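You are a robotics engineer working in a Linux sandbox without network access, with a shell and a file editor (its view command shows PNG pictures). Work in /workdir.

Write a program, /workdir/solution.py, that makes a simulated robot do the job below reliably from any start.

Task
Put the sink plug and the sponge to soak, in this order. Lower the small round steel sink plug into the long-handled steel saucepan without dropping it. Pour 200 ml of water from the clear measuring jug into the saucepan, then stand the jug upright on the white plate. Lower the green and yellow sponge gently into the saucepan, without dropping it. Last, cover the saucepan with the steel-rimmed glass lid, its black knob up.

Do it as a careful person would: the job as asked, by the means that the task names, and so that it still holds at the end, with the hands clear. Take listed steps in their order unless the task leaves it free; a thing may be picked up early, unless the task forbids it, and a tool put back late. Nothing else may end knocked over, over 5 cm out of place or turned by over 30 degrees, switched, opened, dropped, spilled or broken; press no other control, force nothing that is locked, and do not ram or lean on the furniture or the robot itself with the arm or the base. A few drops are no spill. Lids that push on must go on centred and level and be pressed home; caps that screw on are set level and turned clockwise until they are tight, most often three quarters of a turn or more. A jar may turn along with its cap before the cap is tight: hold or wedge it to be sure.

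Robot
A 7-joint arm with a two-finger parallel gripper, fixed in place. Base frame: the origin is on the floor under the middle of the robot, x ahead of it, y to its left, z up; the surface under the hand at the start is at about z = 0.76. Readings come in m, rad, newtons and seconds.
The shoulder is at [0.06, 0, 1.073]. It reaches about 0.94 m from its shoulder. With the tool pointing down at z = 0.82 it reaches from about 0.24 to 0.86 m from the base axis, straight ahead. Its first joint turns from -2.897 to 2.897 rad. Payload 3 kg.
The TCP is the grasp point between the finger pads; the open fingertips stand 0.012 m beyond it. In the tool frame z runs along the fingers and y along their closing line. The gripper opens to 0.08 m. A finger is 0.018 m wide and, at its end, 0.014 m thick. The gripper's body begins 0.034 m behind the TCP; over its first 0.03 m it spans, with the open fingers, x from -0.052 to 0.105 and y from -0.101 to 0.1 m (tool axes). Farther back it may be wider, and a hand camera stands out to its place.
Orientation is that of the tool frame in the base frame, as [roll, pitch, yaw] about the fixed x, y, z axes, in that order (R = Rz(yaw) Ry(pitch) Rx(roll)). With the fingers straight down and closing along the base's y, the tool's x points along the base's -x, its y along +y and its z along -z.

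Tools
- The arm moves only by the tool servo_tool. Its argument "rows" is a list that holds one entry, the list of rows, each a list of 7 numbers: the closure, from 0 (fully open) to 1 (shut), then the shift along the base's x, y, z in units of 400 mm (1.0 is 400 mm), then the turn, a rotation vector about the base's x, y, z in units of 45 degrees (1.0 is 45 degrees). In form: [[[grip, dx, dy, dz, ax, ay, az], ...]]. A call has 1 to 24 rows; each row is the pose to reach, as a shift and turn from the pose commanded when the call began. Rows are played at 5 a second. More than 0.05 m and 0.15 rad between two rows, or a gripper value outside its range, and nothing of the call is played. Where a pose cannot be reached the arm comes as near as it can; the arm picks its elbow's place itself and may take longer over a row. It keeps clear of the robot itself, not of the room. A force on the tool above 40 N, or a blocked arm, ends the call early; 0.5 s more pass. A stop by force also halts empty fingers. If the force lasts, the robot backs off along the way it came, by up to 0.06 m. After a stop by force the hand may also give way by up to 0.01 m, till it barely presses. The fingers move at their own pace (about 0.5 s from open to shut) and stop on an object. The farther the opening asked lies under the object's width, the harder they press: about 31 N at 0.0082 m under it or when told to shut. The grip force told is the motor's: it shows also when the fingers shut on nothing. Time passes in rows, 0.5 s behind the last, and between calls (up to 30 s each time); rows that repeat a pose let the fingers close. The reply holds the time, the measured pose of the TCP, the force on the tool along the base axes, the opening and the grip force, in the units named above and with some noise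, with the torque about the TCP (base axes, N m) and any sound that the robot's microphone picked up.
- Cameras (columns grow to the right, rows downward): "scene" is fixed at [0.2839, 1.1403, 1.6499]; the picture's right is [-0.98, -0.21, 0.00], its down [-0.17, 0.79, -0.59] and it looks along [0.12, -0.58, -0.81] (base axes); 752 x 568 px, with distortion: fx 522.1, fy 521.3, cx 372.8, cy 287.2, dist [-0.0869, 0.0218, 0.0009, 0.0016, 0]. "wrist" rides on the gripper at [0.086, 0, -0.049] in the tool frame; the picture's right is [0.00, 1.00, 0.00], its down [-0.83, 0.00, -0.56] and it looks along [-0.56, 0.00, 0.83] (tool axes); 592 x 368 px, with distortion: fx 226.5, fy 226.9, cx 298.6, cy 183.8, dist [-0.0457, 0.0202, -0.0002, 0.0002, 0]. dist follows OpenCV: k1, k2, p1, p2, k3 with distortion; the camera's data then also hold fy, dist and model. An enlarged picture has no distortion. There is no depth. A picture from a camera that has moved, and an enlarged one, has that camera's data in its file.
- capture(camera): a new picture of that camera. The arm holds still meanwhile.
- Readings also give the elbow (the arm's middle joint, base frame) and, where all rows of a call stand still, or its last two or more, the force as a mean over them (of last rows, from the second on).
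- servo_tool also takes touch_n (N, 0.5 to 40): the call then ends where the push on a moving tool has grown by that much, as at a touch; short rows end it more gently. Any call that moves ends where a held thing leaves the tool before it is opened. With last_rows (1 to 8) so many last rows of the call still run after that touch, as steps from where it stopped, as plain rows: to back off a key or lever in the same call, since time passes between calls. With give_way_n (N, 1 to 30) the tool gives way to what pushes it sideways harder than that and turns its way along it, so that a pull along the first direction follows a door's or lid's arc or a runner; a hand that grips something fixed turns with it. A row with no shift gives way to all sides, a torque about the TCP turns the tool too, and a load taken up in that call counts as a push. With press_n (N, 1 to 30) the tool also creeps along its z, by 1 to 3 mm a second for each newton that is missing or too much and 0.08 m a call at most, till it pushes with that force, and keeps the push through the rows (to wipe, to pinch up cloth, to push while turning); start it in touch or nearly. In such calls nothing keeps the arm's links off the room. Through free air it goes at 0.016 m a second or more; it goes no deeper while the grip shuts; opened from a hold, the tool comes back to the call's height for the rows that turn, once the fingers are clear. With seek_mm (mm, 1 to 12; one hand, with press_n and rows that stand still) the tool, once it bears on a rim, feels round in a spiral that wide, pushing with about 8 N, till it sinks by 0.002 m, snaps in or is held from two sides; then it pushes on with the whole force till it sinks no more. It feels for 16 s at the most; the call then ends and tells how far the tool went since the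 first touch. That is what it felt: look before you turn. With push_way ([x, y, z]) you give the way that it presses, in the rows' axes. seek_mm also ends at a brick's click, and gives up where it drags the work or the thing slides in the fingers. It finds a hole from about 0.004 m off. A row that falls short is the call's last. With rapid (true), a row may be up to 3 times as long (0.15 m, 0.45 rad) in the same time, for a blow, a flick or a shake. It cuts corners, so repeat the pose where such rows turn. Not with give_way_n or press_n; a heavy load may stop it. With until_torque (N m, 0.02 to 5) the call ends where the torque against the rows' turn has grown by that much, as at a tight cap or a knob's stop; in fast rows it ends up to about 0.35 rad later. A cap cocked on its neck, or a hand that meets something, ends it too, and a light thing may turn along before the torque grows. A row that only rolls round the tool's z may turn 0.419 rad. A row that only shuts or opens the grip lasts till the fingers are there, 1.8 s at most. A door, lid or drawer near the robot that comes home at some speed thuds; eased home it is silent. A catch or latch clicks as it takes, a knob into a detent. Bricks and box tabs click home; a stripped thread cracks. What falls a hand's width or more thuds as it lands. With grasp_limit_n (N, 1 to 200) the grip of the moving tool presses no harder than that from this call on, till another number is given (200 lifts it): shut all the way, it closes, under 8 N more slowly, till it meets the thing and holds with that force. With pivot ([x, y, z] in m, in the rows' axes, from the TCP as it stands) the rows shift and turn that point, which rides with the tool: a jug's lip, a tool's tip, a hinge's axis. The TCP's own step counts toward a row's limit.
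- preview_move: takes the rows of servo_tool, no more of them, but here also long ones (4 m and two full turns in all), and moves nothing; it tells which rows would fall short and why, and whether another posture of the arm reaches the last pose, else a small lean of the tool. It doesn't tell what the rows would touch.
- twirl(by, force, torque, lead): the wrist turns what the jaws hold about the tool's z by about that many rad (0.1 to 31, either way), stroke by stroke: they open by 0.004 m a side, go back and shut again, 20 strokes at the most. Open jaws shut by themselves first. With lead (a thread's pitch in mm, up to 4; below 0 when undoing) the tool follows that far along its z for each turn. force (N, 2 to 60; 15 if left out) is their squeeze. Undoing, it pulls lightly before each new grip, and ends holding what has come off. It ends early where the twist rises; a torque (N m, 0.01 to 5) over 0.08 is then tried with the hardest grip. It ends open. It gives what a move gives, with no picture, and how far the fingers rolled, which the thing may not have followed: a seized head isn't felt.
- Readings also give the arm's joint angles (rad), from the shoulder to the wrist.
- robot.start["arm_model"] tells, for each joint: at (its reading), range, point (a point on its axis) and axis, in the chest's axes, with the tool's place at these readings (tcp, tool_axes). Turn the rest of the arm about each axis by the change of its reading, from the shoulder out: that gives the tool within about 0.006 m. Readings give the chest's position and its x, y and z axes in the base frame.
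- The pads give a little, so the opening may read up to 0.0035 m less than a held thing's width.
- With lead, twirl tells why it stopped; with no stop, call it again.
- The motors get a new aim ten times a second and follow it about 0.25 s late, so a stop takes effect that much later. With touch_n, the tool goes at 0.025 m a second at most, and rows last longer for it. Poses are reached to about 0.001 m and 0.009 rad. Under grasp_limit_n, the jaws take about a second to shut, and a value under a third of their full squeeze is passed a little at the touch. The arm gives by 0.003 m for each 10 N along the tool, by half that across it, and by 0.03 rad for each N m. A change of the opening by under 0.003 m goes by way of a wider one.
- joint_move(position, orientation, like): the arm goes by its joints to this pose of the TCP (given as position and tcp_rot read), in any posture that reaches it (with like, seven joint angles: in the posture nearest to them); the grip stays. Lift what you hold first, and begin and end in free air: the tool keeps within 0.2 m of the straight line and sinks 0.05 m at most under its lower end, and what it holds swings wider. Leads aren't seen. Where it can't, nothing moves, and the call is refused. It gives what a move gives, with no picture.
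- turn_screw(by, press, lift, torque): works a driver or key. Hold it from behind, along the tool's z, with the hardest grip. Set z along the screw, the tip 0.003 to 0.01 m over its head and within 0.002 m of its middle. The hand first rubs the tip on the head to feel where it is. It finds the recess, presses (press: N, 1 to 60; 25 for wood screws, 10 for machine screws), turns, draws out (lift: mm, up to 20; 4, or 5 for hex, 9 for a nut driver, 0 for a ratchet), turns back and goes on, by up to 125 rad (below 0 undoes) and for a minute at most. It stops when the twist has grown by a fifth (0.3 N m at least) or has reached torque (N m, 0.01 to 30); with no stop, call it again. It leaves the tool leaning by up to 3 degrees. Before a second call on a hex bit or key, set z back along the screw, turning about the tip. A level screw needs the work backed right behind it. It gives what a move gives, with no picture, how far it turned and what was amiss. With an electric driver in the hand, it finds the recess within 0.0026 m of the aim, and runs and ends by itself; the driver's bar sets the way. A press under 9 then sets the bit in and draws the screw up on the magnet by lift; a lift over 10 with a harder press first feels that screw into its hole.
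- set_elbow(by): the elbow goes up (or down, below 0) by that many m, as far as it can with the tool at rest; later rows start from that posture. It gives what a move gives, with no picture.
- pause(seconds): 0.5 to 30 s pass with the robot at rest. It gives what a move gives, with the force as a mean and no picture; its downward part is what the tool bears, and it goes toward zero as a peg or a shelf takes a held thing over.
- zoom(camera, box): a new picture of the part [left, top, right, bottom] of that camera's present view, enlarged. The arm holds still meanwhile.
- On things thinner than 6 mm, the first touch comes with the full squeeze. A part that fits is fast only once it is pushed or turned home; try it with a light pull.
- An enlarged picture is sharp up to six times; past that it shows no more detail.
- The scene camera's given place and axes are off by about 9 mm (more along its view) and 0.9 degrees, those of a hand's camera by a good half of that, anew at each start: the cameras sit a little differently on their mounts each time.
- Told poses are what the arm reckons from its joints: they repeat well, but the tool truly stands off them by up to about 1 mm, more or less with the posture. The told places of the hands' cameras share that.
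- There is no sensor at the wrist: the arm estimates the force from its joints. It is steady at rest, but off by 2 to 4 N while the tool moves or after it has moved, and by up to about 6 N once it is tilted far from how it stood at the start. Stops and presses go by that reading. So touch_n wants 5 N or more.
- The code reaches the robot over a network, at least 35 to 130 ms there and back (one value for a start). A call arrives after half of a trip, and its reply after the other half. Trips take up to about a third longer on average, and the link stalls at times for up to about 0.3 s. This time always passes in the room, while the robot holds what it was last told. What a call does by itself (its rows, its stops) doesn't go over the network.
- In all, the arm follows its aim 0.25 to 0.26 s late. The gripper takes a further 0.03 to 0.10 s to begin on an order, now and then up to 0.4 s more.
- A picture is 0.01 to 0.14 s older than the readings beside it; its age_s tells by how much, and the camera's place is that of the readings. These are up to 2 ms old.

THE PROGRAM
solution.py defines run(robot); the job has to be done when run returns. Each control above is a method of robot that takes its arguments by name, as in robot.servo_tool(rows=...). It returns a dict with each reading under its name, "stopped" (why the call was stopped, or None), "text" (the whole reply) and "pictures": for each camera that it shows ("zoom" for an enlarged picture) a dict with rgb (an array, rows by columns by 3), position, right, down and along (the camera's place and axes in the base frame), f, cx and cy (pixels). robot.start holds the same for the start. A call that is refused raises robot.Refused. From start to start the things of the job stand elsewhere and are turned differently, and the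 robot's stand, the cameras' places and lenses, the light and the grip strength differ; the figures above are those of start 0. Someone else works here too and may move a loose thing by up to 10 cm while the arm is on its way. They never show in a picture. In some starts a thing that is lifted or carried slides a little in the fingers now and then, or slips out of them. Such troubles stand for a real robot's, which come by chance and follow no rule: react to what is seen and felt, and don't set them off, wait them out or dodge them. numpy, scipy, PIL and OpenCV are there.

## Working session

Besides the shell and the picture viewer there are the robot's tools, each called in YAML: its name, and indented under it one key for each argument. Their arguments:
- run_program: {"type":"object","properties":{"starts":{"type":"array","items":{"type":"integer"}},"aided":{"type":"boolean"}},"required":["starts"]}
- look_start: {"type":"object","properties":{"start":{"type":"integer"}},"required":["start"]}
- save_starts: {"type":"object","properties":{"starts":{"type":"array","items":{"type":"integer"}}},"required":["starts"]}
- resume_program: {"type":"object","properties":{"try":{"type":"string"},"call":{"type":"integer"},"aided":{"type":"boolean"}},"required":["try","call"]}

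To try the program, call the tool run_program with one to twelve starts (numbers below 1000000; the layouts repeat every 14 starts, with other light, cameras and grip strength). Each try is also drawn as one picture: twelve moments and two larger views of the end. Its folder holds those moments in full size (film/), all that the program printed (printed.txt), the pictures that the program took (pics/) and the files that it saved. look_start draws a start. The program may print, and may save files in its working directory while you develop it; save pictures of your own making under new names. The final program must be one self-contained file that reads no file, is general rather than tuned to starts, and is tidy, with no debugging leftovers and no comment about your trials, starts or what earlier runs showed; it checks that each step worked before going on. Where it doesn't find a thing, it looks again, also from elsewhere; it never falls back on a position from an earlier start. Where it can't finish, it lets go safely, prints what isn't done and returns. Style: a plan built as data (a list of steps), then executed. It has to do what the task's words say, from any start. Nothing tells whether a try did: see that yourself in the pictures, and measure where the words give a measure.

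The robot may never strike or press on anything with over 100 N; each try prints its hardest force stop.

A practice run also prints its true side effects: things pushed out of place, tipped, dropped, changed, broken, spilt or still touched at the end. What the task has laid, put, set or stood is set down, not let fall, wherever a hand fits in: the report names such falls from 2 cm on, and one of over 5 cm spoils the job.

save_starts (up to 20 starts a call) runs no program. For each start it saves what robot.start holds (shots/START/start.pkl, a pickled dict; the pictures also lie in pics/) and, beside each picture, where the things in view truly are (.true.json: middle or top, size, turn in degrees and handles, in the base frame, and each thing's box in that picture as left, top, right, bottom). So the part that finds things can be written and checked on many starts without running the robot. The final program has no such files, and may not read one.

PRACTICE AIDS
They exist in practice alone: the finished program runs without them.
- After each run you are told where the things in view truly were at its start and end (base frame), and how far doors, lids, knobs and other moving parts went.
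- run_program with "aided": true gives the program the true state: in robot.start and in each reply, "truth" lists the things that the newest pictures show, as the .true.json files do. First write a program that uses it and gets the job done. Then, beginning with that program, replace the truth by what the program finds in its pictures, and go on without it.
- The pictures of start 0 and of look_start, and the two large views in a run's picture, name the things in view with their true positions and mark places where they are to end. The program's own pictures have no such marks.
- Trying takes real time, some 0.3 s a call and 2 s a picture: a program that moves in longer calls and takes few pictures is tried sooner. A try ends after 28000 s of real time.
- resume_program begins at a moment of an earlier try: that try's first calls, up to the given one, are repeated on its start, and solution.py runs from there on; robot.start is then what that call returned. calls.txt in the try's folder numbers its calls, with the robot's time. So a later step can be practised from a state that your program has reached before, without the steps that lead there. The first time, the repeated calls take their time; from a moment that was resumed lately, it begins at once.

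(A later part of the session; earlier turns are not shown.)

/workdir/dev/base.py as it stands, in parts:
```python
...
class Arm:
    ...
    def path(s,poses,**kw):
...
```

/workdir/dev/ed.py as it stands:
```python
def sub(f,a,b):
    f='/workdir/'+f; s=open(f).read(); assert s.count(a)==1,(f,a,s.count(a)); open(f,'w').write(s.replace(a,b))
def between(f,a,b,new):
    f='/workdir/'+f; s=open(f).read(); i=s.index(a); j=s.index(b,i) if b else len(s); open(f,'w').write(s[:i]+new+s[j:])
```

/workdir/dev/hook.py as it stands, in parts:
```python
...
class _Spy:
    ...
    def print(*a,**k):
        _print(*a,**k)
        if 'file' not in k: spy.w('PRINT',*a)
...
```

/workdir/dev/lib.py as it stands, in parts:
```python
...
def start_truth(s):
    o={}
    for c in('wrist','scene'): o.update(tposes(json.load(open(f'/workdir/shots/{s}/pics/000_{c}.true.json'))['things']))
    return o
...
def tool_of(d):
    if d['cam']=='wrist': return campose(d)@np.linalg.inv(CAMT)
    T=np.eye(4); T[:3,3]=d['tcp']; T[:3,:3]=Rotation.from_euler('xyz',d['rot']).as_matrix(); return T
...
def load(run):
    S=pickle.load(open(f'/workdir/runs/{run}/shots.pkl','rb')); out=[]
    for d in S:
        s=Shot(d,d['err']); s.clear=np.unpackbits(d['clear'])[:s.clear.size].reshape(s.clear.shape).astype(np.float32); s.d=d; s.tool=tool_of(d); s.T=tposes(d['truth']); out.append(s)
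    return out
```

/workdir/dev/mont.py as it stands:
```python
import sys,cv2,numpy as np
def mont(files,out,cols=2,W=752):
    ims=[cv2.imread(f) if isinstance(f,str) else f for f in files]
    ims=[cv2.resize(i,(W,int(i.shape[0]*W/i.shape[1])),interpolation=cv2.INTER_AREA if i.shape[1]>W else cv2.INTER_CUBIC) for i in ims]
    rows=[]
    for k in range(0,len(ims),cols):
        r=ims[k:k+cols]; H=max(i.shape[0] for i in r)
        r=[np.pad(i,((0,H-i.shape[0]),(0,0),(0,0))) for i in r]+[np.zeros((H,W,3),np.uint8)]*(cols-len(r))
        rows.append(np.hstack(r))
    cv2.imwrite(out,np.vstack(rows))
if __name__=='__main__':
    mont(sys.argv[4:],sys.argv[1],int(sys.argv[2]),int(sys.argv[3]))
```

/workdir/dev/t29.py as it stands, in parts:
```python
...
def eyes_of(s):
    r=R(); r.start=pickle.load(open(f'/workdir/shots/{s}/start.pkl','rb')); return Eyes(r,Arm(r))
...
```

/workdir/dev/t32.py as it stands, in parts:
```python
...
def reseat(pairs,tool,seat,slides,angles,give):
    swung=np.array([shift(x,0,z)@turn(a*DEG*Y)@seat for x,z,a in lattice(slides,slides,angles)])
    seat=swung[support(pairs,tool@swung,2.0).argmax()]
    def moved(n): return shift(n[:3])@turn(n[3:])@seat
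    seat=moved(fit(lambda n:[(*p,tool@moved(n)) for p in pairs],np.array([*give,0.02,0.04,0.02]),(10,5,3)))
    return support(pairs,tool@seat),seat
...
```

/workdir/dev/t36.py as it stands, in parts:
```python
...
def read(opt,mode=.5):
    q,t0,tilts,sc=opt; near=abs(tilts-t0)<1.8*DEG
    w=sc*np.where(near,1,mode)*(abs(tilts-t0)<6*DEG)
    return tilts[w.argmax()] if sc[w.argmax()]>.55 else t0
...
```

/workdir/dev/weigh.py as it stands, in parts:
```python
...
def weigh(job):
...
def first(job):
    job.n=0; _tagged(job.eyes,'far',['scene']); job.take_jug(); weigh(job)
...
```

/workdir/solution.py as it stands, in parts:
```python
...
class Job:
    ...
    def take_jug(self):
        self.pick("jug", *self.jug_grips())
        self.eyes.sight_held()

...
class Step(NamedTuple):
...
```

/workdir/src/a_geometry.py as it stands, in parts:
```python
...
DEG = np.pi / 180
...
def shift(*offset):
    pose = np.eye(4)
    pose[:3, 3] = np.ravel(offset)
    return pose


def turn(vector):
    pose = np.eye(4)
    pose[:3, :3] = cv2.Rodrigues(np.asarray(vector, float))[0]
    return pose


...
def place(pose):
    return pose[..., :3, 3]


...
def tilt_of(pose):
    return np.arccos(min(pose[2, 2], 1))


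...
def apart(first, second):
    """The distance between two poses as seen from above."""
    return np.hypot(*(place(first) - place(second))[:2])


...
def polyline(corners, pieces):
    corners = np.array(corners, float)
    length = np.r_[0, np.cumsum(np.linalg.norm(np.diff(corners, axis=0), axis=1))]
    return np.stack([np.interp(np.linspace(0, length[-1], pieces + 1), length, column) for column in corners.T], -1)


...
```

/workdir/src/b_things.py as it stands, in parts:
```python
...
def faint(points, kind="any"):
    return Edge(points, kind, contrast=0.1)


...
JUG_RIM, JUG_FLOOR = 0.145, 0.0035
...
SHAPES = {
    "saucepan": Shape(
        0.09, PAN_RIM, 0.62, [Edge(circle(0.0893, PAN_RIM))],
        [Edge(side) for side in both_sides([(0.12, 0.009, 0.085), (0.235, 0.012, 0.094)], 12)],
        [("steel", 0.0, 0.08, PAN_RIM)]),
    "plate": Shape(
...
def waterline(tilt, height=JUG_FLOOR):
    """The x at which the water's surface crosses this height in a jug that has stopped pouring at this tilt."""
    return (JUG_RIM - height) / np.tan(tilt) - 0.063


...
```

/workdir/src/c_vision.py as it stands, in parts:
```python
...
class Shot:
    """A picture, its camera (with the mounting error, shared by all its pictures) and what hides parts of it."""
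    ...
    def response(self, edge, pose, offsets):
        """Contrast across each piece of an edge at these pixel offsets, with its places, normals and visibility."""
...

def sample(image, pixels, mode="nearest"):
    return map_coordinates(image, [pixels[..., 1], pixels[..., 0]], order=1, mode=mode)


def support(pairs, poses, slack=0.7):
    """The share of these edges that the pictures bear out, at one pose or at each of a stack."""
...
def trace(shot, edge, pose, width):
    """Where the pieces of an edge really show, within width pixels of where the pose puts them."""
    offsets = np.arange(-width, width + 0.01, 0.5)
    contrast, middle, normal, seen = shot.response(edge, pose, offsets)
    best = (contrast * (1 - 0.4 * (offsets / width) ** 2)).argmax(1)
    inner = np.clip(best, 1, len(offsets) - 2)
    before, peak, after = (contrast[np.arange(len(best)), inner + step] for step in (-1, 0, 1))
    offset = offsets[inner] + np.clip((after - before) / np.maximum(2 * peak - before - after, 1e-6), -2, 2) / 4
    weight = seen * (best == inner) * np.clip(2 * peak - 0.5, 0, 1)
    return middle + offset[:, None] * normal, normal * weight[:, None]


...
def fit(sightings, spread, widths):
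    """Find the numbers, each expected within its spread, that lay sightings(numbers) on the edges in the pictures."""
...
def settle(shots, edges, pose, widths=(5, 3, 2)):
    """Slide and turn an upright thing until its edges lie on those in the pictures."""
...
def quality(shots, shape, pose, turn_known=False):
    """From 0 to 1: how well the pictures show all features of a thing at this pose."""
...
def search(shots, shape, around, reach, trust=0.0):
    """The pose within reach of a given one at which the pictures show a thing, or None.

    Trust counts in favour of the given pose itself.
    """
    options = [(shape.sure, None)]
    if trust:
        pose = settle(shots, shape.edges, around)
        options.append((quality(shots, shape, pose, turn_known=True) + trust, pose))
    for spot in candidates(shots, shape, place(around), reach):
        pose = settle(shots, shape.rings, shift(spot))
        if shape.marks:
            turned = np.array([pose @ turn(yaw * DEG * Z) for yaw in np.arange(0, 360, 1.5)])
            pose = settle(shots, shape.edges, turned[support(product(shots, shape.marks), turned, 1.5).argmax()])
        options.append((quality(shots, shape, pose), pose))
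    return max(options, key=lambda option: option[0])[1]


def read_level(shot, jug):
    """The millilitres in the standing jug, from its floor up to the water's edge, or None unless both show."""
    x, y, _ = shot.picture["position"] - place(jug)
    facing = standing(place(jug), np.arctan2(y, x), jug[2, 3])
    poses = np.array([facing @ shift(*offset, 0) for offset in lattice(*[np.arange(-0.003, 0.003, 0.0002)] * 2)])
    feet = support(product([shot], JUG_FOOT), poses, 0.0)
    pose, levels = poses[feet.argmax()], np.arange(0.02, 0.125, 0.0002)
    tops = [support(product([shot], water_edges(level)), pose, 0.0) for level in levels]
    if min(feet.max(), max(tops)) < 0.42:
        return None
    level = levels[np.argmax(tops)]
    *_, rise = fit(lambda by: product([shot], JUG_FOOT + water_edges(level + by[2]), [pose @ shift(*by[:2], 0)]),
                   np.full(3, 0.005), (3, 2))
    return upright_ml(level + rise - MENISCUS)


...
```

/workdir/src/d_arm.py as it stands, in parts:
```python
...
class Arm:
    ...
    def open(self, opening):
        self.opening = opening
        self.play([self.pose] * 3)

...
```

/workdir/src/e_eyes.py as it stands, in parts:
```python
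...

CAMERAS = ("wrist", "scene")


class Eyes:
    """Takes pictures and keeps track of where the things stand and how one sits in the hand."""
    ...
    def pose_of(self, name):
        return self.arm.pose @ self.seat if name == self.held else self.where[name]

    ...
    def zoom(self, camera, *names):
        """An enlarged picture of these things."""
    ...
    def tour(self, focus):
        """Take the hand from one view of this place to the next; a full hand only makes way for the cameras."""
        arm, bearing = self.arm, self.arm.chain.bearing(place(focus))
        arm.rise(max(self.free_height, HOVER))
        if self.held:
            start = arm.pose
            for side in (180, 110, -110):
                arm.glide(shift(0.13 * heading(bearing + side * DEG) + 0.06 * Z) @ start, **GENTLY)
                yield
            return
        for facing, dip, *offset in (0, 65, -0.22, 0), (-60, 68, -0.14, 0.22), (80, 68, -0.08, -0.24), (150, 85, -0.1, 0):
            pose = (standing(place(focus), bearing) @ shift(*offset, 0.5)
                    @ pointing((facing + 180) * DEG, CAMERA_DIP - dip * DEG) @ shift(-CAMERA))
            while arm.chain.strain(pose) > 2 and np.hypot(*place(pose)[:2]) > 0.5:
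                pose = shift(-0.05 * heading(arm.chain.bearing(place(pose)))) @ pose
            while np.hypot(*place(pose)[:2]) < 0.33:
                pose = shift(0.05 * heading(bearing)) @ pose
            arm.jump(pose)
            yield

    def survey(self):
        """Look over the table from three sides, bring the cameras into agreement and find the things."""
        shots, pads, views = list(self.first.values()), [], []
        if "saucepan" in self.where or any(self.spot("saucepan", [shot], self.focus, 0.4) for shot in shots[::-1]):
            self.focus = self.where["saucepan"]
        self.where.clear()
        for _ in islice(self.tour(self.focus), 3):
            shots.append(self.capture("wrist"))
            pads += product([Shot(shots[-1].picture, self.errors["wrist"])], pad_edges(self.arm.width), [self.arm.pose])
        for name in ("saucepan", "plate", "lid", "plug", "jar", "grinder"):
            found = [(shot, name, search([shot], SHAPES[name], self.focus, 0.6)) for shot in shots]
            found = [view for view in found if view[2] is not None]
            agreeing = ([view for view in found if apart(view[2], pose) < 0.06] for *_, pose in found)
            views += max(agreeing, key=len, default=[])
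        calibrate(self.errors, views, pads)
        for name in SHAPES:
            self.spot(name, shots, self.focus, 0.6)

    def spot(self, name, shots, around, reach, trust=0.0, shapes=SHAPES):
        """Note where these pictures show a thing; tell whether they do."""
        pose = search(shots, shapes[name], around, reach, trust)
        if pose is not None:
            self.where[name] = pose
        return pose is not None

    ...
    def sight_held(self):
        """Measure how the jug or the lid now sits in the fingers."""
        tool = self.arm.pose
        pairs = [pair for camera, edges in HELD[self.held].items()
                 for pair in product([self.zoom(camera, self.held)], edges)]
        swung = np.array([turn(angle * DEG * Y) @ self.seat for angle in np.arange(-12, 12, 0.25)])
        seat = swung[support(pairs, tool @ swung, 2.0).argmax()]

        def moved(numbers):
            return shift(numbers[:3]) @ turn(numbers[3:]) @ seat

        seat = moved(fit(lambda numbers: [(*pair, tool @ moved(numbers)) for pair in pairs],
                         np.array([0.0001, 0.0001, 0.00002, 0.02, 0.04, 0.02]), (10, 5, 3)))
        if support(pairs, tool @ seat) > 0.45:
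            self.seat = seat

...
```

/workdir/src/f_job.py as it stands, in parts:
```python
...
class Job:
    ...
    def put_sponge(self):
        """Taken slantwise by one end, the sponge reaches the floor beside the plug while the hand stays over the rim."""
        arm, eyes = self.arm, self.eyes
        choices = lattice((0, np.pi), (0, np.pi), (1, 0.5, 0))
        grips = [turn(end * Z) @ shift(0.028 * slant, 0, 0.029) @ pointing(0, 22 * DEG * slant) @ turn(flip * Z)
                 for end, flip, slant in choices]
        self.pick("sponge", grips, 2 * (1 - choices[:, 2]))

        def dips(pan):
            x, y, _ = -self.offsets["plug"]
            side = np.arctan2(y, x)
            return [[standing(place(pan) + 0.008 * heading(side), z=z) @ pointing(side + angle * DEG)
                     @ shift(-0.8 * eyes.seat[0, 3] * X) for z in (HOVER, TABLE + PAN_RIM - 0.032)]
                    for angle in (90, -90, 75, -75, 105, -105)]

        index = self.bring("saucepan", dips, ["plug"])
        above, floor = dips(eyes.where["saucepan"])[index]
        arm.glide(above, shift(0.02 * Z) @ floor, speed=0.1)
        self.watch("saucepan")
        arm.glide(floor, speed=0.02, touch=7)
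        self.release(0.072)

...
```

```bash
cd /workdir/dev && python - <<'EOF'
from ed import *
sub('src/c_vision.py',"""        pose = settle(shots, shape.rings, shift(spot))
""","""        pose = settle(shots, shape.rings, shift(spot - place(around)) @ around)
""")
sub('src/c_vision.py',"""def read_level(shot, jug):""",'''def reseat(pairs, tool, seat, slide):
    """Where in the tool's frame these edges show a thing that may have swivelled, and slid by up to this much."""
    def moved(numbers):
        return shift(numbers[:3]) @ turn(numbers[3:]) @ likeliest

    slides, give = np.arange(-slide, slide + 0.001, 0.003), 0.0001 + slide / 4
    seats = np.array([shift(x, 0, z) @ turn(angle * DEG * Y) @ seat
                      for x, z, angle in product(slides, slides, np.arange(-12, 12.1, 0.5))])
    likeliest = seats[support(pairs, tool @ seats, 2.0).argmax()]
    return moved(fit(lambda numbers: [(*pair, tool @ moved(numbers)) for pair in pairs],
                     np.array([give, 0.0001, give, 0.02, 0.04, 0.02]), (10, 5, 3)))


def read_level(shot, jug):''')
between('src/e_eyes.py',"        swung = np.array([turn(angle",None,'''        options = [(0.45, self.seat)]
        for slide, doubt in (0.0, 0.0), (0.012, 0.03):
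            seat = reseat(pairs, tool, self.seat, slide)
            options.append((support(pairs, tool @ seat) - doubt, seat))
        self.seat = best(options)

    def read_tilt(self):
        """The tilt of the pouring jug as the waterline on its floor shows it, else as it sits in the hand."""
        pose = self.pose_of("jug")
        shot, offsets = self.zoom("wrist", "jug"), np.arange(-6, 6, 0.05) * DEG
        line = faint(polyline([(0, -0.04, JUG_FLOOR), (0, 0.04, JUG_FLOOR)], 16), "step")
        lines = np.array([pose @ shift(waterline(tilt_of(pose) + offset) * X) for offset in offsets])
        contrast = np.median(shot.response(line, lines, np.zeros(1))[0][..., 0], axis=1)
        scores = contrast - np.where(abs(offsets) < 1.8 * DEG, 0.0, 0.3)
        return tilt_of(pose) + best([(0.55, 0.0), *zip(scores, offsets)])


''')
sub('src/c_vision.py',"    return max(options, key=lambda option: option[0])[1]\n","    return best(options)\n")
sub('src/c_vision.py','''def sample(image, pixels, mode="nearest"):''','''def best(options):
    """Of (score, value) pairs, the value with the highest score."""
    return max(options, key=lambda option: option[0])[1]


def sample(image, pixels, mode="nearest"):''')
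sub('src/c_vision.py','''    best = (contrast * (1 - 0.4 * (offsets / width) ** 2)).argmax(1)
    inner = np.clip(best, 1, len(offsets) - 2)
    before, peak, after = (contrast[np.arange(len(best)), inner + step] for step in (-1, 0, 1))''','''    strongest = (contrast * (1 - 0.4 * (offsets / width) ** 2)).argmax(1)
    inner = np.clip(strongest, 1, len(offsets) - 2)
    before, peak, after = (contrast[np.arange(len(inner)), inner + step] for step in (-1, 0, 1))''')
sub('src/c_vision.py',"(best == inner)","(strongest == inner)")
sub('src/e_eyes.py','''        if "saucepan" in self.where or any(self.spot("saucepan", [shot], self.focus, 0.4) for shot in shots[::-1]):
            self.focus = self.where["saucepan"]
        self.where.clear()
''','''        self.focus = self.where["saucepan"] if "saucepan" in self.where else self.first_sight("saucepan")
        self.where.clear()
''')
sub('src/e_eyes.py','''    def survey(self):''','''    def first_sight(self, name):
        """Where one of the first pictures shows a thing best, else where the scene camera looks."""
        poses = [(shot, search([shot], SHAPES[name], self.focus, 0.4)) for shot in self.first.values()]
        sights = [(quality([shot], SHAPES[name], pose), pose) for shot, pose in poses if pose is not None]
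        return best([(0.0, self.focus), *sights])

    def survey(self):''')
sub('src/e_eyes.py','''        for facing, dip, *offset in (0, 65, -0.22, 0), (-60, 68, -0.14, 0.22), (80, 68, -0.08, -0.24), (150, 85, -0.1, 0):
''','''        for facing, dip, *offset in VIEWS:
''')
sub('src/e_eyes.py','''CAMERAS = ("wrist", "scene")
''','''CAMERAS = ("wrist", "scene")
# Views of a place: the hand camera's heading and dip in degrees, and how far it stands beyond and left of the place.
VIEWS = [(0, 65, -0.22, 0), (-60, 68, -0.14, 0.22), (80, 68, -0.08, -0.24), (150, 85, -0.1, 0)]
''')
sub('src/f_job.py','"""Taken slantwise by one end, the sponge reaches the floor beside the plug while the hand stays over the rim."""','"""Held slantwise by one end, the sponge reaches the floor beside the plug with the hand over the rim."""')
EOF
cat > t37.py <<'EOF'
from lib import *
import os
from multiprocessing import Pool
from t29 import eyes_of
def one(s):
    e=eyes_of(s); return s,apart(e.first_sight('saucepan'),start_truth(s)['saucepan'])
if __name__=='__main__':
    S=sorted(int(d) for d in os.listdir('/workdir/shots') if os.path.exists(f'/workdir/shots/{d}/start.pkl'))
    r=Pool(2).map(one,S); print(len(r),sorted(r,key=lambda x:-x[1])[:5])
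EOF
time python t37.py
cat > t38.py <<'EOF'
from lib import *
import re,os
from multiprocessing import Pool
from types import SimpleNamespace as NS
cv2.setNumThreads(1)
def prep(d):
    s=Shot(d,d['err']); s.clear=np.unpackbits(d['clear'])[:s.clear.size].reshape(s.clear.shape).astype(np.float32); return s
def one(run):
    S=pickle.load(open(f'/workdir/runs/{run}/shots.pkl','rb')); out=[]; i=None
    for l in open(f'/workdir/runs/{run}/log.txt'):
        m=re.match(r'sight_held.* sh(\d+) ',l)
        if m: i=int(m[1])
        m=re.match(r'read_tilt \(\) -> (\S+)',l)
        if not m: continue
        tool=tool_of(S[i+1]); seat0=S[i]['seat']; shots=[prep(d) for d in S[i:i+3]]; row=[]
        for kind,sl in (('g',0),('g',.003),('g',.006),('g',.01),('u',.003),('u',.006),('u',.01)):
            e=Eyes.__new__(Eyes); e.arm=NS(pose=tool); e.held='jug'; it=iter(shots); e.zoom=lambda *a:next(it)
            e.seat=np.linalg.inv(tool)@shift(sl*Z)@tool@seat0 if kind=='g' else seat0@shift(sl*Z)
            e.sight_held(); row.append(e.read_tilt())
        out.append([float(m[1]),[t for t in S[i+2]['truth'] if t['name']=='measuring jug'][0]['tilt']*DEG,*row])
    return out
if __name__=='__main__':
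    R=np.array(sum(Pool(2).map(one,[os.path.basename(r) for r in sorted(glob.glob('/workdir/runs/023_*')+glob.glob('/workdir/runs/019_*'))]),[]))/DEG
    for j in (0,*range(2,9)):
        e=R[:,j]-R[:,1]; print(j,'%.2f %.2f %.2f %.2f'%(e.mean(),e.std(),e.min(),e.max()),(abs(e-.3)>1.5).sum())
EOF
time python t38.py
```

```text
80 [(93, np.float64(0.03672550250028157)), (68, np.float64(0.03582347453353481)), (81, np.float64(0.030518215407419492)), (52, np.float64(0.029238279097875523)), (83, np.float64(0.029167114670371183))]
0 0.43 0.73 -1.86 2.16 3
2 0.35 0.68 -1.87 1.65 2
3 0.03 0.76 -1.86 2.04 7
4 0.11 0.78 -1.98 1.77 5
5 0.25 0.90 -1.91 4.04 6
6 0.30 0.59 -1.24 1.82 3
7 0.17 0.60 -1.24 1.67 3
8 0.06 0.74 -2.69 1.38 3
real	0m33.249s
user	0m58.318s
sys	0m3.400s

real	6m54.513s
user	12m23.145s
sys	0m16.002s
```

```bash
cd /workdir && cat dev/weigh.py dev/weights.py dev/scales.py; grep -l "WEIGH" runs/*/log.txt | head -30; grep -h "left the tool" runs/*/log.txt | head -3 | cut -c1-400
```

```text
# ======== practice only: weigh the jug before and after the pour
def _tagged(eyes,tag,cams=CAMERAS):
    for c in cams:
        s=eyes.zoom(c,'jug'); eyes.robot.shots[-1]['note']=tag
_find=Eyes.find
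def _f(self,name,trust=0.05):
    r=_find(self,name,trust)
    if name=='jug': _tagged(self,'hover' if trust<0.1 else 'close')
    return r
Eyes.find=_f
_h=Job.holds
def _hh(self,name):
    r=_h(self,name)
    if name=='jug' and not self.eyes.held: _tagged(self.eyes,'grasp')
    return r
Job.holds=_hh
def weigh(job):
    arm,eyes=job.arm,job.eyes
    pan=eyes.where['saucepan']; y0=np.round(yaw_of(pan)/(15*DEG))*15*DEG
    goal=standing(place(pan),y0)@standing((-0.70,0.095),-40*DEG,0.0185)
    arm.swing(at_height(goal,CARRY)@np.linalg.inv(eyes.seat),**GENTLY)
    job.set_down(goal); arm.open(0.044); arm.pause(2)
    eyes.capture('wrist'); eyes.robot.shots[-1]['note']='scale'
    back=eyes.first_pose@np.linalg.inv(arm.pose)
    u,v=eyes.first['wrist'].project(carry(back@standing(place(pan),y0),np.array([[-0.70,-0.016,0.018]])))[0]
    u,v=np.clip(u,80,510),np.clip(v,50,316)
    cv2.imwrite(f'scale{job.n}.png',eyes.robot.zoom(camera='wrist',box=[int(u-80),int(v-50),int(u+80),int(v+50)])['pictures']['zoom']['rgb'][...,::-1]); job.n+=1
    arm.shut(200); arm.glide(shift(0.15*Z)@arm.pose,**GENTLY)
def first(job):
    job.n=0; _tagged(job.eyes,'far',['scene']); job.take_jug(); weigh(job)
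_sight=Eyes.sight_held
PLAN=[PLAN[0],Step('weigh',first,lambda j:getattr(j,'n',0)>0),PLAN[2],Step('weigh again',lambda j:(j.take_jug(),weigh(j)),lambda j:j.n>1),PLAN[3],PLAN[-1]]
LEFT={'014_start0':115,'014_start4':108,**{f'015_start{k}':v for k,v in {1:98,2:93,3:91,5:106,6:97,7:96,8:91,9:91,10:102,11:98,12:93,13:94}.items()}}
import sys,cv2,os,numpy as np
sys.path.insert(0,'/workdir/dev')
from mont import mont
ims=[]
for r in sys.argv[1:]:
    for k in(0,1):
        f=f'/workdir/runs/{r}/scale{k}.png'
        if not os.path.exists(f): continue
        im=cv2.imread(f); h,w=im.shape[:2]; im=cv2.warpAffine(im,cv2.getRotationMatrix2D((w/2,h/2),235,1),(w,h)); cv2.putText(im,f'{r[9:]} {k}',(5,60),0,2,(0,0,255),4); ims.append(im)
mont(ims,'/workdir/view/a.png',6,260)
  #87 servo_tool n=3 t=139.3 p=[0.0247, 0.4678, 0.7892] rot=[3.14, -0.378, 0.279] F=[3.3, -1.3, 0.5] w=0.0512 3.6 q=[1.77, 0.38, -0.09, 2.43, -0.92, 0.43, -0.88] stopped in row 2: the held thing left the tool; the commanded pose is now the measured one
  #88 servo_tool n=11 t=140.3 p=[0.0244, 0.4678, 0.7903] rot=[3.141, -0.378, 0.277] F=[2.5, -0.9, 0.8] w=0.0515 2.7 q=[1.76, 0.37, -0.09, 2.43, -0.92, 0.43, -0.88] stopped in row 2: the held thing left the tool; the commanded pose is now the measured one
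PRINT Setback in 'lower the sponge into the saucepan': stopped in row 2: the held thing left the tool; the commanded pose is now the measured one.
```

```bash
cd /workdir && python - <<'EOF'
s=open('dev/weigh.py').read()
i=s.index('def _tagged'); j=s.index('def weigh(job)'); k=s.index('def first(job)')
s=s[:i]+s[j:k]+"""Job.n=1
PLAN=[PLAN[0],PLAN[2],PLAN[3],Step('weigh the poured jug',lambda j:(j.take_jug(),weigh(j)),lambda j:j.n>1),PLAN[4],PLAN[-1]]
"""
open('dev/weigh2.py','w').write(s)
EOF
cat src/*.py dev/weigh2.py dev/hook.py > solution.py && python -c "import solution" && ls runs | grep 015
```

```text
015_start1
015_start10
015_start11
015_start12
015_start13
015_start2
015_start3
015_start5
015_start6
015_start7
015_start8
015_start9
```

run_program:
  starts: [51,52,53,54,55,56,57,58,59,60,61,62]
  aided: true

```text
start 51: the program ran to its end; ended at 156 s after 72 calls; force stops 0; side effects: none; picture: runs/024_start51/film.png
truly, at the start (base frame, m): plug middle [0.546, -0.065, 0.773], turned -149.0 degrees; saucepan middle [0.801, 0.047, 0.809], turned -45.0 degrees; measuring jug middle [0.633, 0.244, 0.832], turned -45.0 degrees; side plate middle [0.783, 0.359, 0.77], turned -41.0 degrees; sponge middle [0.433, 0.071, 0.776]; saucepan lid middle [0.815, -0.276, 0.789], turned -41.0 degrees; storage jar lid middle [0.509, 0.361, 0.894], turned -33.0 degrees
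truly, at the end (base frame, m): plug middle [0.546, -0.065, 0.773], turned -149.0 degrees; saucepan middle [0.801, 0.047, 0.809], turned -45.0 degrees; measuring jug middle [0.773, 0.347, 0.839], turned -129.0 degrees; side plate middle [0.783, 0.359, 0.77], turned -41.0 degrees; sponge middle [0.433, 0.071, 0.776]; saucepan lid middle [0.815, -0.276, 0.789], turned -41.0 degrees; storage jar lid middle [0.509, 0.361, 0.894], turned -33.0 degrees; storage jar middle [0.509, 0.361, 0.829], turned -33.0 degrees; almond bowl middle [0.633, 0.52, 0.783], turned -45.0 degrees; steel milk jug middle [0.914, 0.548, 0.828], turned 105.0 degrees; big grinder jar middle [1.044, 0.158, 0.833], turned -45.0 degrees; cardamom bowl middle [0.714, 0.594, 0.774], turned -45.0 degrees
truly, parts that move: kitchen scale tare button slides from 0 (shut) to 2 (open) mm: -0 at the start, -0 to -0 on the way, -0 at the end
The jug holds about 297 ml.
Poured about 222 ml.
All steps are done.

start 52: the program ran to its end; ended at 171 s after 88 calls; force stops 0; side effects: none; picture: runs/024_start52/film.png
truly, at the start (base frame, m): plug middle [0.523, -0.018, 0.773], turned -67.0 degrees; saucepan middle [0.731, 0.118, 0.809], turned -45.0 degrees; measuring jug middle [0.51, 0.289, 0.832], turned -125.0 degrees; side plate middle [0.702, 0.47, 0.77], turned -137.0 degrees; sponge middle [0.293, 0.228, 0.776]; saucepan lid middle [0.845, -0.26, 0.789], turned 135.0 degrees; storage jar lid middle [0.438, 0.431, 0.894], turned -33.0 degrees
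truly, at the end (base frame, m): plug middle [0.523, -0.018, 0.773], turned -67.0 degrees; saucepan middle [0.731, 0.118, 0.809], turned -45.0 degrees; measuring jug middle [0.698, 0.453, 0.839], turned -120.0 degrees; side plate middle [0.702, 0.47, 0.77], turned -137.0 degrees; sponge middle [0.293, 0.228, 0.776]; saucepan lid middle [0.845, -0.26, 0.789], turned 135.0 degrees; storage jar lid middle [0.438, 0.431, 0.894], turned -33.0 degrees; storage jar middle [0.438, 0.431, 0.829], turned -33.0 degrees; almond bowl middle [0.562, 0.59, 0.783], turned -45.0 degrees; steel milk jug middle [0.844, 0.618, 0.828], turned 105.0 degrees; cardamom bowl middle [0.643, 0.665, 0.774], turned -45.0 degrees; spice pot lid middle [0.732, 0.746, 0.844], turned -45.0 degrees; big grinder jar middle [0.973, 0.229, 0.833], turned -45.0 degrees; flour sieve middle [0.955, 0.509, 0.784], turned -45.0 degrees
truly, parts that move: kitchen scale tare button slides from 0 (shut) to 2 (open) mm: -0 at the start, -0 to -0 on the way, -0 at the end
The jug holds about 301 ml.
Poured about 206 ml.
All steps are done.

start 53: the program ran to its end; ended at 164 s after 82 calls; force stops 0; side effects: none; picture: runs/024_start53/film.png
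truly, at the start (base frame, m): plug middle [0.412, 0.291, 0.773], turned -8.0 degrees; saucepan middle [0.483, 0.55, 0.809], turned 0.0 degrees; measuring jug middle [0.225, 0.57, 0.832], turned 0.0 degrees; side plate middle [0.25, 0.79, 0.77], turned 0.0 degrees; sponge middle [0.076, 0.395, 0.776]; saucepan lid middle [0.821, 0.361, 0.789], turned -80.0 degrees; storage jar lid middle [0.055, 0.565, 0.894], turned 12.0 degrees; storage jar middle [0.055, 0.565, 0.829], turned 12.0 degrees; spoon middle [-0.055, 0.585, 0.769], turned 94.0 degrees; teaspoon middle [-0.12, 0.575, 0.767], turned 87.0 degrees
truly, at the end (base frame, m): plug middle [0.412, 0.291, 0.773], turned -8.0 degrees; saucepan middle [0.483, 0.55, 0.809], turned 0.0 degrees; measuring jug middle [0.252, 0.782, 0.839], turned -80.0 degrees; side plate middle [0.25, 0.79, 0.77], turned 0.0 degrees; sponge middle [0.076, 0.395, 0.776]; saucepan lid middle [0.821, 0.361, 0.789], turned -80.0 degrees; storage jar lid middle [0.055, 0.565, 0.894], turned 12.0 degrees; storage jar middle [0.055, 0.565, 0.829], turned 12.0 degrees; steel milk jug middle [0.209, 0.984, 0.828], turned 150.0 degrees; almond bowl middle [0.03, 0.765, 0.783], turned 0.0 degrees; big grinder jar middle [0.577, 0.8, 0.833], turned 0.0 degrees; cardamom bowl middle [0.035, 0.875, 0.774], turned 0.0 degrees; flour sieve middle [0.365, 0.985, 0.784], turned 0.0 degrees; spice pot lid middle [0.04, 0.995, 0.844], turned 0.0 degrees
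truly, parts that move: kitchen scale tare button slides from 0 (shut) to 2 (open) mm: -0 at the start, -0 to -0 on the way, -0 at the end
The jug holds about 300 ml.
Poured about 200 ml.
All steps are done.

start 54: the program ran to its end; ended at 162 s after 82 calls; force stops 0; side effects: none; picture: runs/024_start54/film.png
truly, at the start (base frame, m): plug middle [0.307, 0.496, 0.773], turned 111.0 degrees; saucepan middle [0.433, 0.65, 0.809], turned 0.0 degrees; measuring jug middle [0.175, 0.67, 0.832], turned 0.0 degrees; side plate middle [0.2, 0.89, 0.77], turned 0.0 degrees; sponge middle [-0.009, 0.403, 0.776]; saucepan lid middle [0.752, 0.411, 0.789], turned 90.0 degrees
truly, at the end (base frame, m): saucepan middle [0.433, 0.65, 0.809], turned 0.0 degrees; measuring jug middle [0.194, 0.876, 0.839], turned -105.0 degrees; side plate middle [0.2, 0.89, 0.77], turned 0.0 degrees; sponge middle [-0.009, 0.403, 0.776]; saucepan lid middle [0.752, 0.411, 0.789], turned 90.0 degrees; storage jar lid middle [0.005, 0.665, 0.894], turned 12.0 degrees; storage jar middle [0.005, 0.665, 0.829], turned 12.0 degrees; almond bowl middle [-0.02, 0.865, 0.783], turned 0.0 degrees; steel milk jug middle [0.159, 1.084, 0.828], turned 150.0 degrees; cardamom bowl middle [-0.015, 0.975, 0.774], turned 0.0 degrees; spice pot lid middle [-0.01, 1.095, 0.844], turned 0.0 degrees; big grinder jar middle [0.527, 0.9, 0.833], turned 0.0 degrees; flour sieve middle [0.315, 1.085, 0.784], turned 0.0 degrees
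truly, parts that move: kitchen scale tare button slides from 0 (shut) to 2 (open) mm: -0 at the start, -0 to -0 on the way, -0 at the end
The jug holds about 298 ml.
Poured about 200 ml.
All steps are done.

start 55: the program ran to its end; ended at 162 s after 82 calls; force stops 0; side effects: none; picture: runs/024_start55/film.png
truly, at the start (base frame, m): plug middle [0.457, 0.34, 0.773], turned -138.0 degrees; saucepan middle [0.533, 0.6, 0.809], turned 0.0 degrees; measuring jug middle [0.275, 0.62, 0.832], turned 0.0 degrees; side plate middle [0.317, 0.823, 0.77], turned -106.0 degrees; sponge middle [0.256, 0.427, 0.776]; saucepan lid middle [0.692, 0.386, 0.789], turned 15.0 degrees
truly, at the end (base frame, m): plug middle [0.457, 0.34, 0.773], turned -138.0 degrees; saucepan middle [0.533, 0.6, 0.809], turned 0.0 degrees; measuring jug middle [0.322, 0.808, 0.839], turned -85.0 degrees; side plate middle [0.317, 0.823, 0.77], turned -106.0 degrees; sponge middle [0.256, 0.427, 0.776]; saucepan lid middle [0.692, 0.386, 0.789], turned 15.0 degrees; storage jar lid middle [0.105, 0.615, 0.894], turned 12.0 degrees; storage jar middle [0.105, 0.615, 0.829], turned 12.0 degrees; almond bowl middle [0.08, 0.815, 0.783], turned 0.0 degrees; steel milk jug middle [0.259, 1.034, 0.828], turned 150.0 degrees; big grinder jar middle [0.627, 0.85, 0.833], turned 0.0 degrees; cardamom bowl middle [0.085, 0.925, 0.774], turned 0.0 degrees; flour sieve middle [0.415, 1.035, 0.784], turned 0.0 degrees; spice pot lid middle [0.09, 1.045, 0.844], turned 0.0 degrees
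truly, parts that move: big grinder jar lid pin slides from 0 (shut) to 3 (open) mm: -0 at the start, -0 to -0 on the way, -0 at the end; kitchen scale tare button slides from 0 (shut) to 2 (open) mm: -0 at the start, -0 to -0 on the way, -0 at the end
The jug holds about 296 ml.
Poured about 197 ml.
All steps are done.

start 56: the program ran to its end; ended at 174 s after 84 calls; force stops 0; side effects: none; picture: runs/024_start56/film.png
truly, at the start (base frame, m): plug middle [0.554, 0.335, 0.773], turned -164.0 degrees; saucepan middle [0.483, 0.6, 0.809], turned 0.0 degrees; measuring jug middle [0.171, 0.427, 0.832], turned 133.0 degrees; side plate middle [0.25, 0.84, 0.77], turned 0.0 degrees; sponge middle [0.443, 0.371, 0.776]; saucepan lid middle [0.753, 0.366, 0.789], turned -99.0 degrees
truly, at the end (base frame, m): plug middle [0.554, 0.335, 0.773], turned -164.0 degrees; saucepan middle [0.483, 0.6, 0.809], turned 0.0 degrees; measuring jug middle [0.255, 0.823, 0.839], turned -95.0 degrees; side plate middle [0.25, 0.84, 0.77], turned 0.0 degrees; sponge middle [0.443, 0.371, 0.776]; saucepan lid middle [0.753, 0.366, 0.789], turned -99.0 degrees; storage jar lid middle [0.055, 0.615, 0.894], turned 12.0 degrees; storage jar middle [0.055, 0.615, 0.829], turned 12.0 degrees; almond bowl middle [0.03, 0.815, 0.783], turned 0.0 degrees; steel milk jug middle [0.209, 1.034, 0.828], turned 150.0 degrees; cardamom bowl middle [0.035, 0.925, 0.774], turned 0.0 degrees; spice pot lid middle [0.04, 1.045, 0.844], turned 0.0 degrees; big grinder jar middle [0.577, 0.85, 0.833], turned 0.0 degrees; flour sieve middle [0.365, 1.035, 0.784], turned 0.0 degrees
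truly, parts that move: kitchen scale tare button slides from 0 (shut) to 2 (open) mm: -0 at the start, -0 to -0 on the way, -0 at the end
The jug holds about 299 ml.
Poured about 196 ml.
All steps are done.

start 57: the program ran to its end; ended at 162 s after 78 calls; force stops 0; side effects: none; picture: runs/024_start57/film.png
truly, at the start (base frame, m): plug middle [0.259, 0.393, 0.773], turned -33.0 degrees; saucepan middle [0.433, 0.65, 0.809], turned 0.0 degrees; measuring jug middle [0.175, 0.67, 0.832], turned 0.0 degrees; side plate middle [0.298, 0.875, 0.77], turned -76.0 degrees; sponge middle [0.108, 0.481, 0.776]; saucepan lid middle [0.555, 0.419, 0.789], turned 88.0 degrees; storage jar lid middle [0.005, 0.665, 0.894], turned 12.0 degrees; storage jar middle [0.005, 0.665, 0.829], turned 12.0 degrees
truly, at the end (base frame, m): plug middle [0.259, 0.393, 0.773], turned -33.0 degrees; saucepan middle [0.433, 0.65, 0.809], turned 0.0 degrees; measuring jug middle [0.291, 0.862, 0.839], turned -122.0 degrees; side plate middle [0.298, 0.875, 0.77], turned -76.0 degrees; sponge middle [0.108, 0.481, 0.776]; saucepan lid middle [0.555, 0.419, 0.789], turned 88.0 degrees; storage jar lid middle [0.005, 0.665, 0.894], turned 12.0 degrees; big grinder jar middle [0.527, 0.9, 0.833], turned 0.0 degrees; storage jar middle [0.005, 0.665, 0.829], turned 12.0 degrees; steel milk jug middle [0.159, 1.084, 0.828], turned 150.0 degrees; flour sieve middle [0.315, 1.085, 0.784], turned 0.0 degrees; almond bowl middle [-0.02, 0.865, 0.783], turned 0.0 degrees
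truly, parts that move: kitchen scale tare button slides from 0 (shut) to 2 (open) mm: -0 at the start, -0 to -0 on the way, -0 at the end
The jug holds about 293 ml.
Poured about 201 ml.
All steps are done.

start 58: the program ran to its end; ended at 167 s after 82 calls; force stops 0; side effects: none; picture: runs/024_start58/film.png
truly, at the start (base frame, m): plug middle [0.238, 0.295, 0.773], turned -5.0 degrees; saucepan middle [0.533, 0.55, 0.809], turned 0.0 degrees; measuring jug middle [0.275, 0.57, 0.832], turned 0.0 degrees; side plate middle [0.34, 0.76, 0.77], turned 179.0 degrees; sponge middle [0.133, 0.393, 0.776]; saucepan lid middle [0.863, 0.319, 0.789], turned -141.0 degrees; storage jar lid middle [0.105, 0.565, 0.894], turned 12.0 degrees; storage jar middle [0.105, 0.565, 0.829], turned 12.0 degrees
truly, at the end (base frame, m): plug middle [0.238, 0.295, 0.773], turned -5.0 degrees; saucepan middle [0.533, 0.55, 0.809], turned 0.0 degrees; measuring jug middle [0.347, 0.744, 0.839], turned -80.0 degrees; side plate middle [0.34, 0.76, 0.77], turned 179.0 degrees; sponge middle [0.133, 0.393, 0.776]; saucepan lid middle [0.863, 0.319, 0.789], turned -141.0 degrees; storage jar lid middle [0.105, 0.565, 0.894], turned 12.0 degrees; storage jar middle [0.105, 0.565, 0.829], turned 12.0 degrees; big grinder jar middle [0.627, 0.8, 0.833], turned 0.0 degrees; steel milk jug middle [0.259, 0.984, 0.828], turned 150.0 degrees; almond bowl middle [0.08, 0.765, 0.783], turned 0.0 degrees; flour sieve middle [0.415, 0.985, 0.784], turned 0.0 degrees
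truly, parts that move: kitchen scale tare button slides from 0 (shut) to 2 (open) mm: -0 at the start, -0 to -0 on the way, -0 at the end
The jug holds about 298 ml.
Poured about 195 ml.
All steps are done.

start 59: the program ran to its end; ended at 175 s after 92 calls; force stops 0; side effects: none; picture: runs/024_start59/film.png
truly, at the start (base frame, m): plug middle [0.248, 0.383, 0.773], turned 80.0 degrees; saucepan middle [0.483, 0.65, 0.809], turned 0.0 degrees; measuring jug middle [0.209, 0.618, 0.832], turned -95.0 degrees; side plate middle [0.209, 0.887, 0.77], turned 87.0 degrees; sponge middle [0.078, 0.441, 0.776]; saucepan lid middle [0.643, 0.413, 0.789], turned -79.0 degrees; storage jar lid middle [0.055, 0.665, 0.894], turned 12.0 degrees; storage jar middle [0.055, 0.665, 0.829], turned 12.0 degrees
truly, at the end (base frame, m): plug middle [0.248, 0.383, 0.773], turned 80.0 degrees; saucepan middle [0.483, 0.65, 0.809], turned 0.0 degrees; measuring jug middle [0.213, 0.872, 0.839], turned -81.0 degrees; side plate middle [0.209, 0.887, 0.77], turned 87.0 degrees; sponge middle [0.078, 0.441, 0.776]; saucepan lid middle [0.643, 0.413, 0.789], turned -79.0 degrees; storage jar lid middle [0.055, 0.665, 0.894], turned 12.0 degrees; storage jar middle [0.055, 0.665, 0.829], turned 12.0 degrees; almond bowl middle [0.03, 0.865, 0.783], turned 0.0 degrees; steel milk jug middle [0.209, 1.084, 0.828], turned 150.0 degrees; cardamom bowl middle [0.035, 0.975, 0.774], turned 0.0 degrees; spice pot lid middle [0.04, 1.095, 0.844], turned 0.0 degrees; spoon middle [-0.055, 0.685, 0.769], turned 94.0 degrees; flour sieve middle [0.365, 1.085, 0.784], turned 0.0 degrees; big grinder jar middle [0.577, 0.9, 0.833], turned 0.0 degrees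; cashew bowl middle [-0.09, 0.825, 0.78], turned 0.0 degrees
truly, parts that move: kitchen scale tare button slides from 0 (shut) to 2 (open) mm: -0 at the start, -0 to -0 on the way, -0 at the end
The jug holds about 296 ml.
Poured about 197 ml.
All steps are done.

start 60: the program ran to its end; ended at 160 s after 81 calls; force stops 0; side effects: none; picture: runs/024_start60/film.png
truly, at the start (base frame, m): plug middle [0.465, 0.402, 0.773], turned 24.0 degrees; saucepan middle [0.483, 0.55, 0.809], turned 0.0 degrees; measuring jug middle [0.197, 0.556, 0.832], turned -96.0 degrees; side plate middle [0.297, 0.773, 0.77], turned -88.0 degrees; sponge middle [0.27, 0.391, 0.776]; saucepan lid middle [0.641, 0.318, 0.789], turned -179.0 degrees
truly, at the end (base frame, m): plug middle [0.465, 0.402, 0.773], turned 24.0 degrees; saucepan middle [0.483, 0.55, 0.809], turned 0.0 degrees; measuring jug middle [0.29, 0.758, 0.839], turned -98.0 degrees; side plate middle [0.297, 0.773, 0.77], turned -88.0 degrees; sponge middle [0.27, 0.391, 0.776]; saucepan lid middle [0.641, 0.318, 0.789], turned -179.0 degrees; storage jar lid middle [0.055, 0.565, 0.894], turned 12.0 degrees; big grinder jar middle [0.577, 0.8, 0.833], turned 0.0 degrees; storage jar middle [0.055, 0.565, 0.829], turned 12.0 degrees; steel milk jug middle [0.209, 0.984, 0.828], turned 150.0 degrees; almond bowl middle [0.03, 0.765, 0.783], turned 0.0 degrees; flour sieve middle [0.365, 0.985, 0.784], turned 0.0 degrees
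truly, parts that move: kitchen scale tare button slides from 0 (shut) to 2 (open) mm: -0 at the start, -0 to -0 on the way, -0 at the end
The jug holds about 296 ml.
Poured about 203 ml.
All steps are done.

start 61: the program ran to its end; ended at 164 s after 82 calls; force stops 0; side effects: none; picture: runs/024_start61/film.png
truly, at the start (base frame, m): plug middle [0.562, -0.057, 0.773], turned -39.0 degrees; saucepan middle [0.766, 0.083, 0.809], turned -45.0 degrees; measuring jug middle [0.597, 0.28, 0.832], turned -45.0 degrees; side plate middle [0.771, 0.417, 0.77], turned -45.0 degrees; sponge middle [0.339, 0.221, 0.776]; saucepan lid middle [0.808, -0.261, 0.789], turned 48.0 degrees
truly, at the end (base frame, m): plug middle [0.562, -0.057, 0.773], turned -39.0 degrees; saucepan middle [0.766, 0.083, 0.809], turned -45.0 degrees; measuring jug middle [0.763, 0.405, 0.839], turned -131.0 degrees; side plate middle [0.771, 0.418, 0.77], turned -45.0 degrees; saucepan lid middle [0.808, -0.261, 0.789], turned 48.0 degrees; storage jar lid middle [0.474, 0.396, 0.894], turned -33.0 degrees; storage jar middle [0.474, 0.396, 0.829], turned -33.0 degrees; steel milk jug middle [0.879, 0.583, 0.828], turned 105.0 degrees; almond bowl middle [0.597, 0.555, 0.783], turned -45.0 degrees; big grinder jar middle [1.009, 0.194, 0.833], turned -45.0 degrees; cardamom bowl middle [0.679, 0.63, 0.774], turned -45.0 degrees; flour sieve middle [0.99, 0.474, 0.784], turned -45.0 degrees; spice pot lid middle [0.767, 0.711, 0.844], turned -45.0 degrees
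truly, parts that move: kitchen scale tare button slides from 0 (shut) to 2 (open) mm: -0 at the start, -0 to -0 on the way, -0 at the end
The jug holds about 300 ml.
Poured about 196 ml.
All steps are done.

start 62: the program ran to its end; ended at 168 s after 85 calls; force stops 0; side effects: none; picture: runs/024_start62/film.png
truly, at the start (base frame, m): plug middle [0.232, 0.488, 0.773], turned -80.0 degrees; saucepan middle [0.483, 0.6, 0.809], turned 0.0 degrees; measuring jug middle [0.225, 0.62, 0.832], turned 0.0 degrees; side plate middle [0.284, 0.824, 0.77], turned -106.0 degrees; sponge middle [0.051, 0.476, 0.776]; saucepan lid middle [0.678, 0.395, 0.789], turned -93.0 degrees; storage jar lid middle [0.055, 0.615, 0.894], turned 12.0 degrees; storage jar middle [0.055, 0.615, 0.829], turned 12.0 degrees
truly, at the end (base frame, m): plug middle [0.232, 0.488, 0.773], turned -80.0 degrees; saucepan middle [0.483, 0.6, 0.809], turned 0.0 degrees; measuring jug middle [0.286, 0.806, 0.839], turned -82.0 degrees; side plate middle [0.284, 0.824, 0.77], turned -106.0 degrees; sponge middle [0.051, 0.476, 0.776]; saucepan lid middle [0.678, 0.395, 0.789], turned -93.0 degrees; storage jar lid middle [0.055, 0.615, 0.894], turned 12.0 degrees; storage jar middle [0.055, 0.615, 0.829], turned 12.0 degrees; big grinder jar middle [0.577, 0.85, 0.833], turned 0.0 degrees; steel milk jug middle [0.209, 1.034, 0.828], turned 150.0 degrees; almond bowl middle [0.03, 0.815, 0.783], turned 0.0 degrees; flour sieve middle [0.365, 1.035, 0.784], turned 0.0 degrees
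truly, parts that move: kitchen scale tare button slides from 0 (shut) to 2 (open) mm: -0 at the start, -0 to -0 on the way, -0 at the end
The jug holds about 303 ml.
Poured about 199 ml.
All steps are done.
```

```bash
cd /workdir && rm -f view/a.png && python dev/scales.py 015_start1 $(ls runs | grep 024_) && grep -n "sight_held\|read_tilt\|SEAT" runs/024_start51/log.txt | cut -c1-230
```

```text
72:   SEAT jug [6.3, -0.3, 5.8] tilt 6 mine 0.2
74:   SEAT jug [6.3, -0.3, 5.8] tilt 6 mine 0.2
76:sight_held () -> None 0.75 sh12 <[0.6224, 0.2528, 0.9211] yaw -45.1 tilt 1.7> grip <[0.0612, 0.0002, 0.1296] yaw 0.3 tilt 168.3> err [2.6, -2.5, 3.1] true yaw -45.0 tilt 6 [225s]
79:   SEAT jug [-1.8, -0.7, 3.4] tilt 6 mine 0.2
81:   SEAT jug [-2.8, -0.7, 3.6] tilt 6 mine 0.2
87:   SEAT jug [-1.2, -0.1, 2.9] tilt 60 mine 54.3
89:   SEAT jug [-1.2, -0.1, 2.9] tilt 60 mine 54.3
91:sight_held () -> None 0.74 sh16 <[0.7441, -0.0927, 0.8764] yaw -88.9 tilt 58.8> grip <[0.0669, 0.0003, 0.131] yaw -0.6 tilt 163.8> err [0.0, -2.6, -1.0] true yaw -90.0 tilt 60 [319s]
92:   SEAT jug [-1.2, 0.0, -2.5] tilt 60 mine 58.8
94:   SEAT jug [-1.2, 0.0, -2.5] tilt 60 mine 58.8
99:   SEAT jug [-1.5, 0.7, -2.3] tilt 74 mine 73.7
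101:   SEAT jug [-1.5, 0.7, -2.3] tilt 74 mine 73.7
103:sight_held () -> None 0.70 sh20 <[0.741, -0.0868, 0.915] yaw -90.7 tilt 73.7> grip <[0.0677, 0.0003, 0.1319] yaw 0.1 tilt 163.8> err [0.2, -3.5, -1.0] true yaw -91.0 tilt 74 [815s]
104:   SEAT jug [-1.0, 0.2, -3.4] tilt 74 mine 73.7
106:read_tilt () -> 1.307 74.9 deg 75 ml [877s]
113:   SEAT jug [-1.7, -0.4, -2.6] tilt 1 mine 0.4
115:   SEAT jug [-1.7, -0.4, -2.6] tilt 1 mine 0.4
117:sight_held () -> None 0.72 sh23 <[0.7423, -0.0011, 0.9269] yaw -90.1 tilt 1.7> grip <[0.0675, 0.0003, 0.1281] yaw 0.3 tilt 162.5> err [-0.4, -2.3, -0.2] true yaw -90.0 tilt 1 [1003s]
126:   SEAT jug [-0.9, -1.5, 1.3] tilt 0 mine 0.3
129:   SEAT jug [-0.9, -1.5, 1.3] tilt 0 mine 0.3
136:   SEAT jug [-0.8, 0.1, 0.9] tilt 1 mine 0.3
138:   SEAT jug [-0.8, 0.1, 0.9] tilt 1 mine 0.3
140:sight_held () -> None 0.57 sh26 <[0.3158, 0.6715, 0.9294] yaw -85.7 tilt 0.9> grip <[0.0675, 0.0003, 0.1281] yaw 0.7 tilt 163.7> err [0.6, 0.1, 1.6] true yaw -85.0 tilt 1 [1198s]
144:   SEAT jug [0.7, 0.9, 1.5] tilt 2 mine 0.5
147:   SEAT jug [0.7, 0.9, 1.5] tilt 2 mine 0.5
152:   SEAT jug [0.2, 0.4, 1.6] tilt 2 mine 0.1
154:   SEAT jug [0.2, 0.4, 1.6] tilt 2 mine 0.1
```

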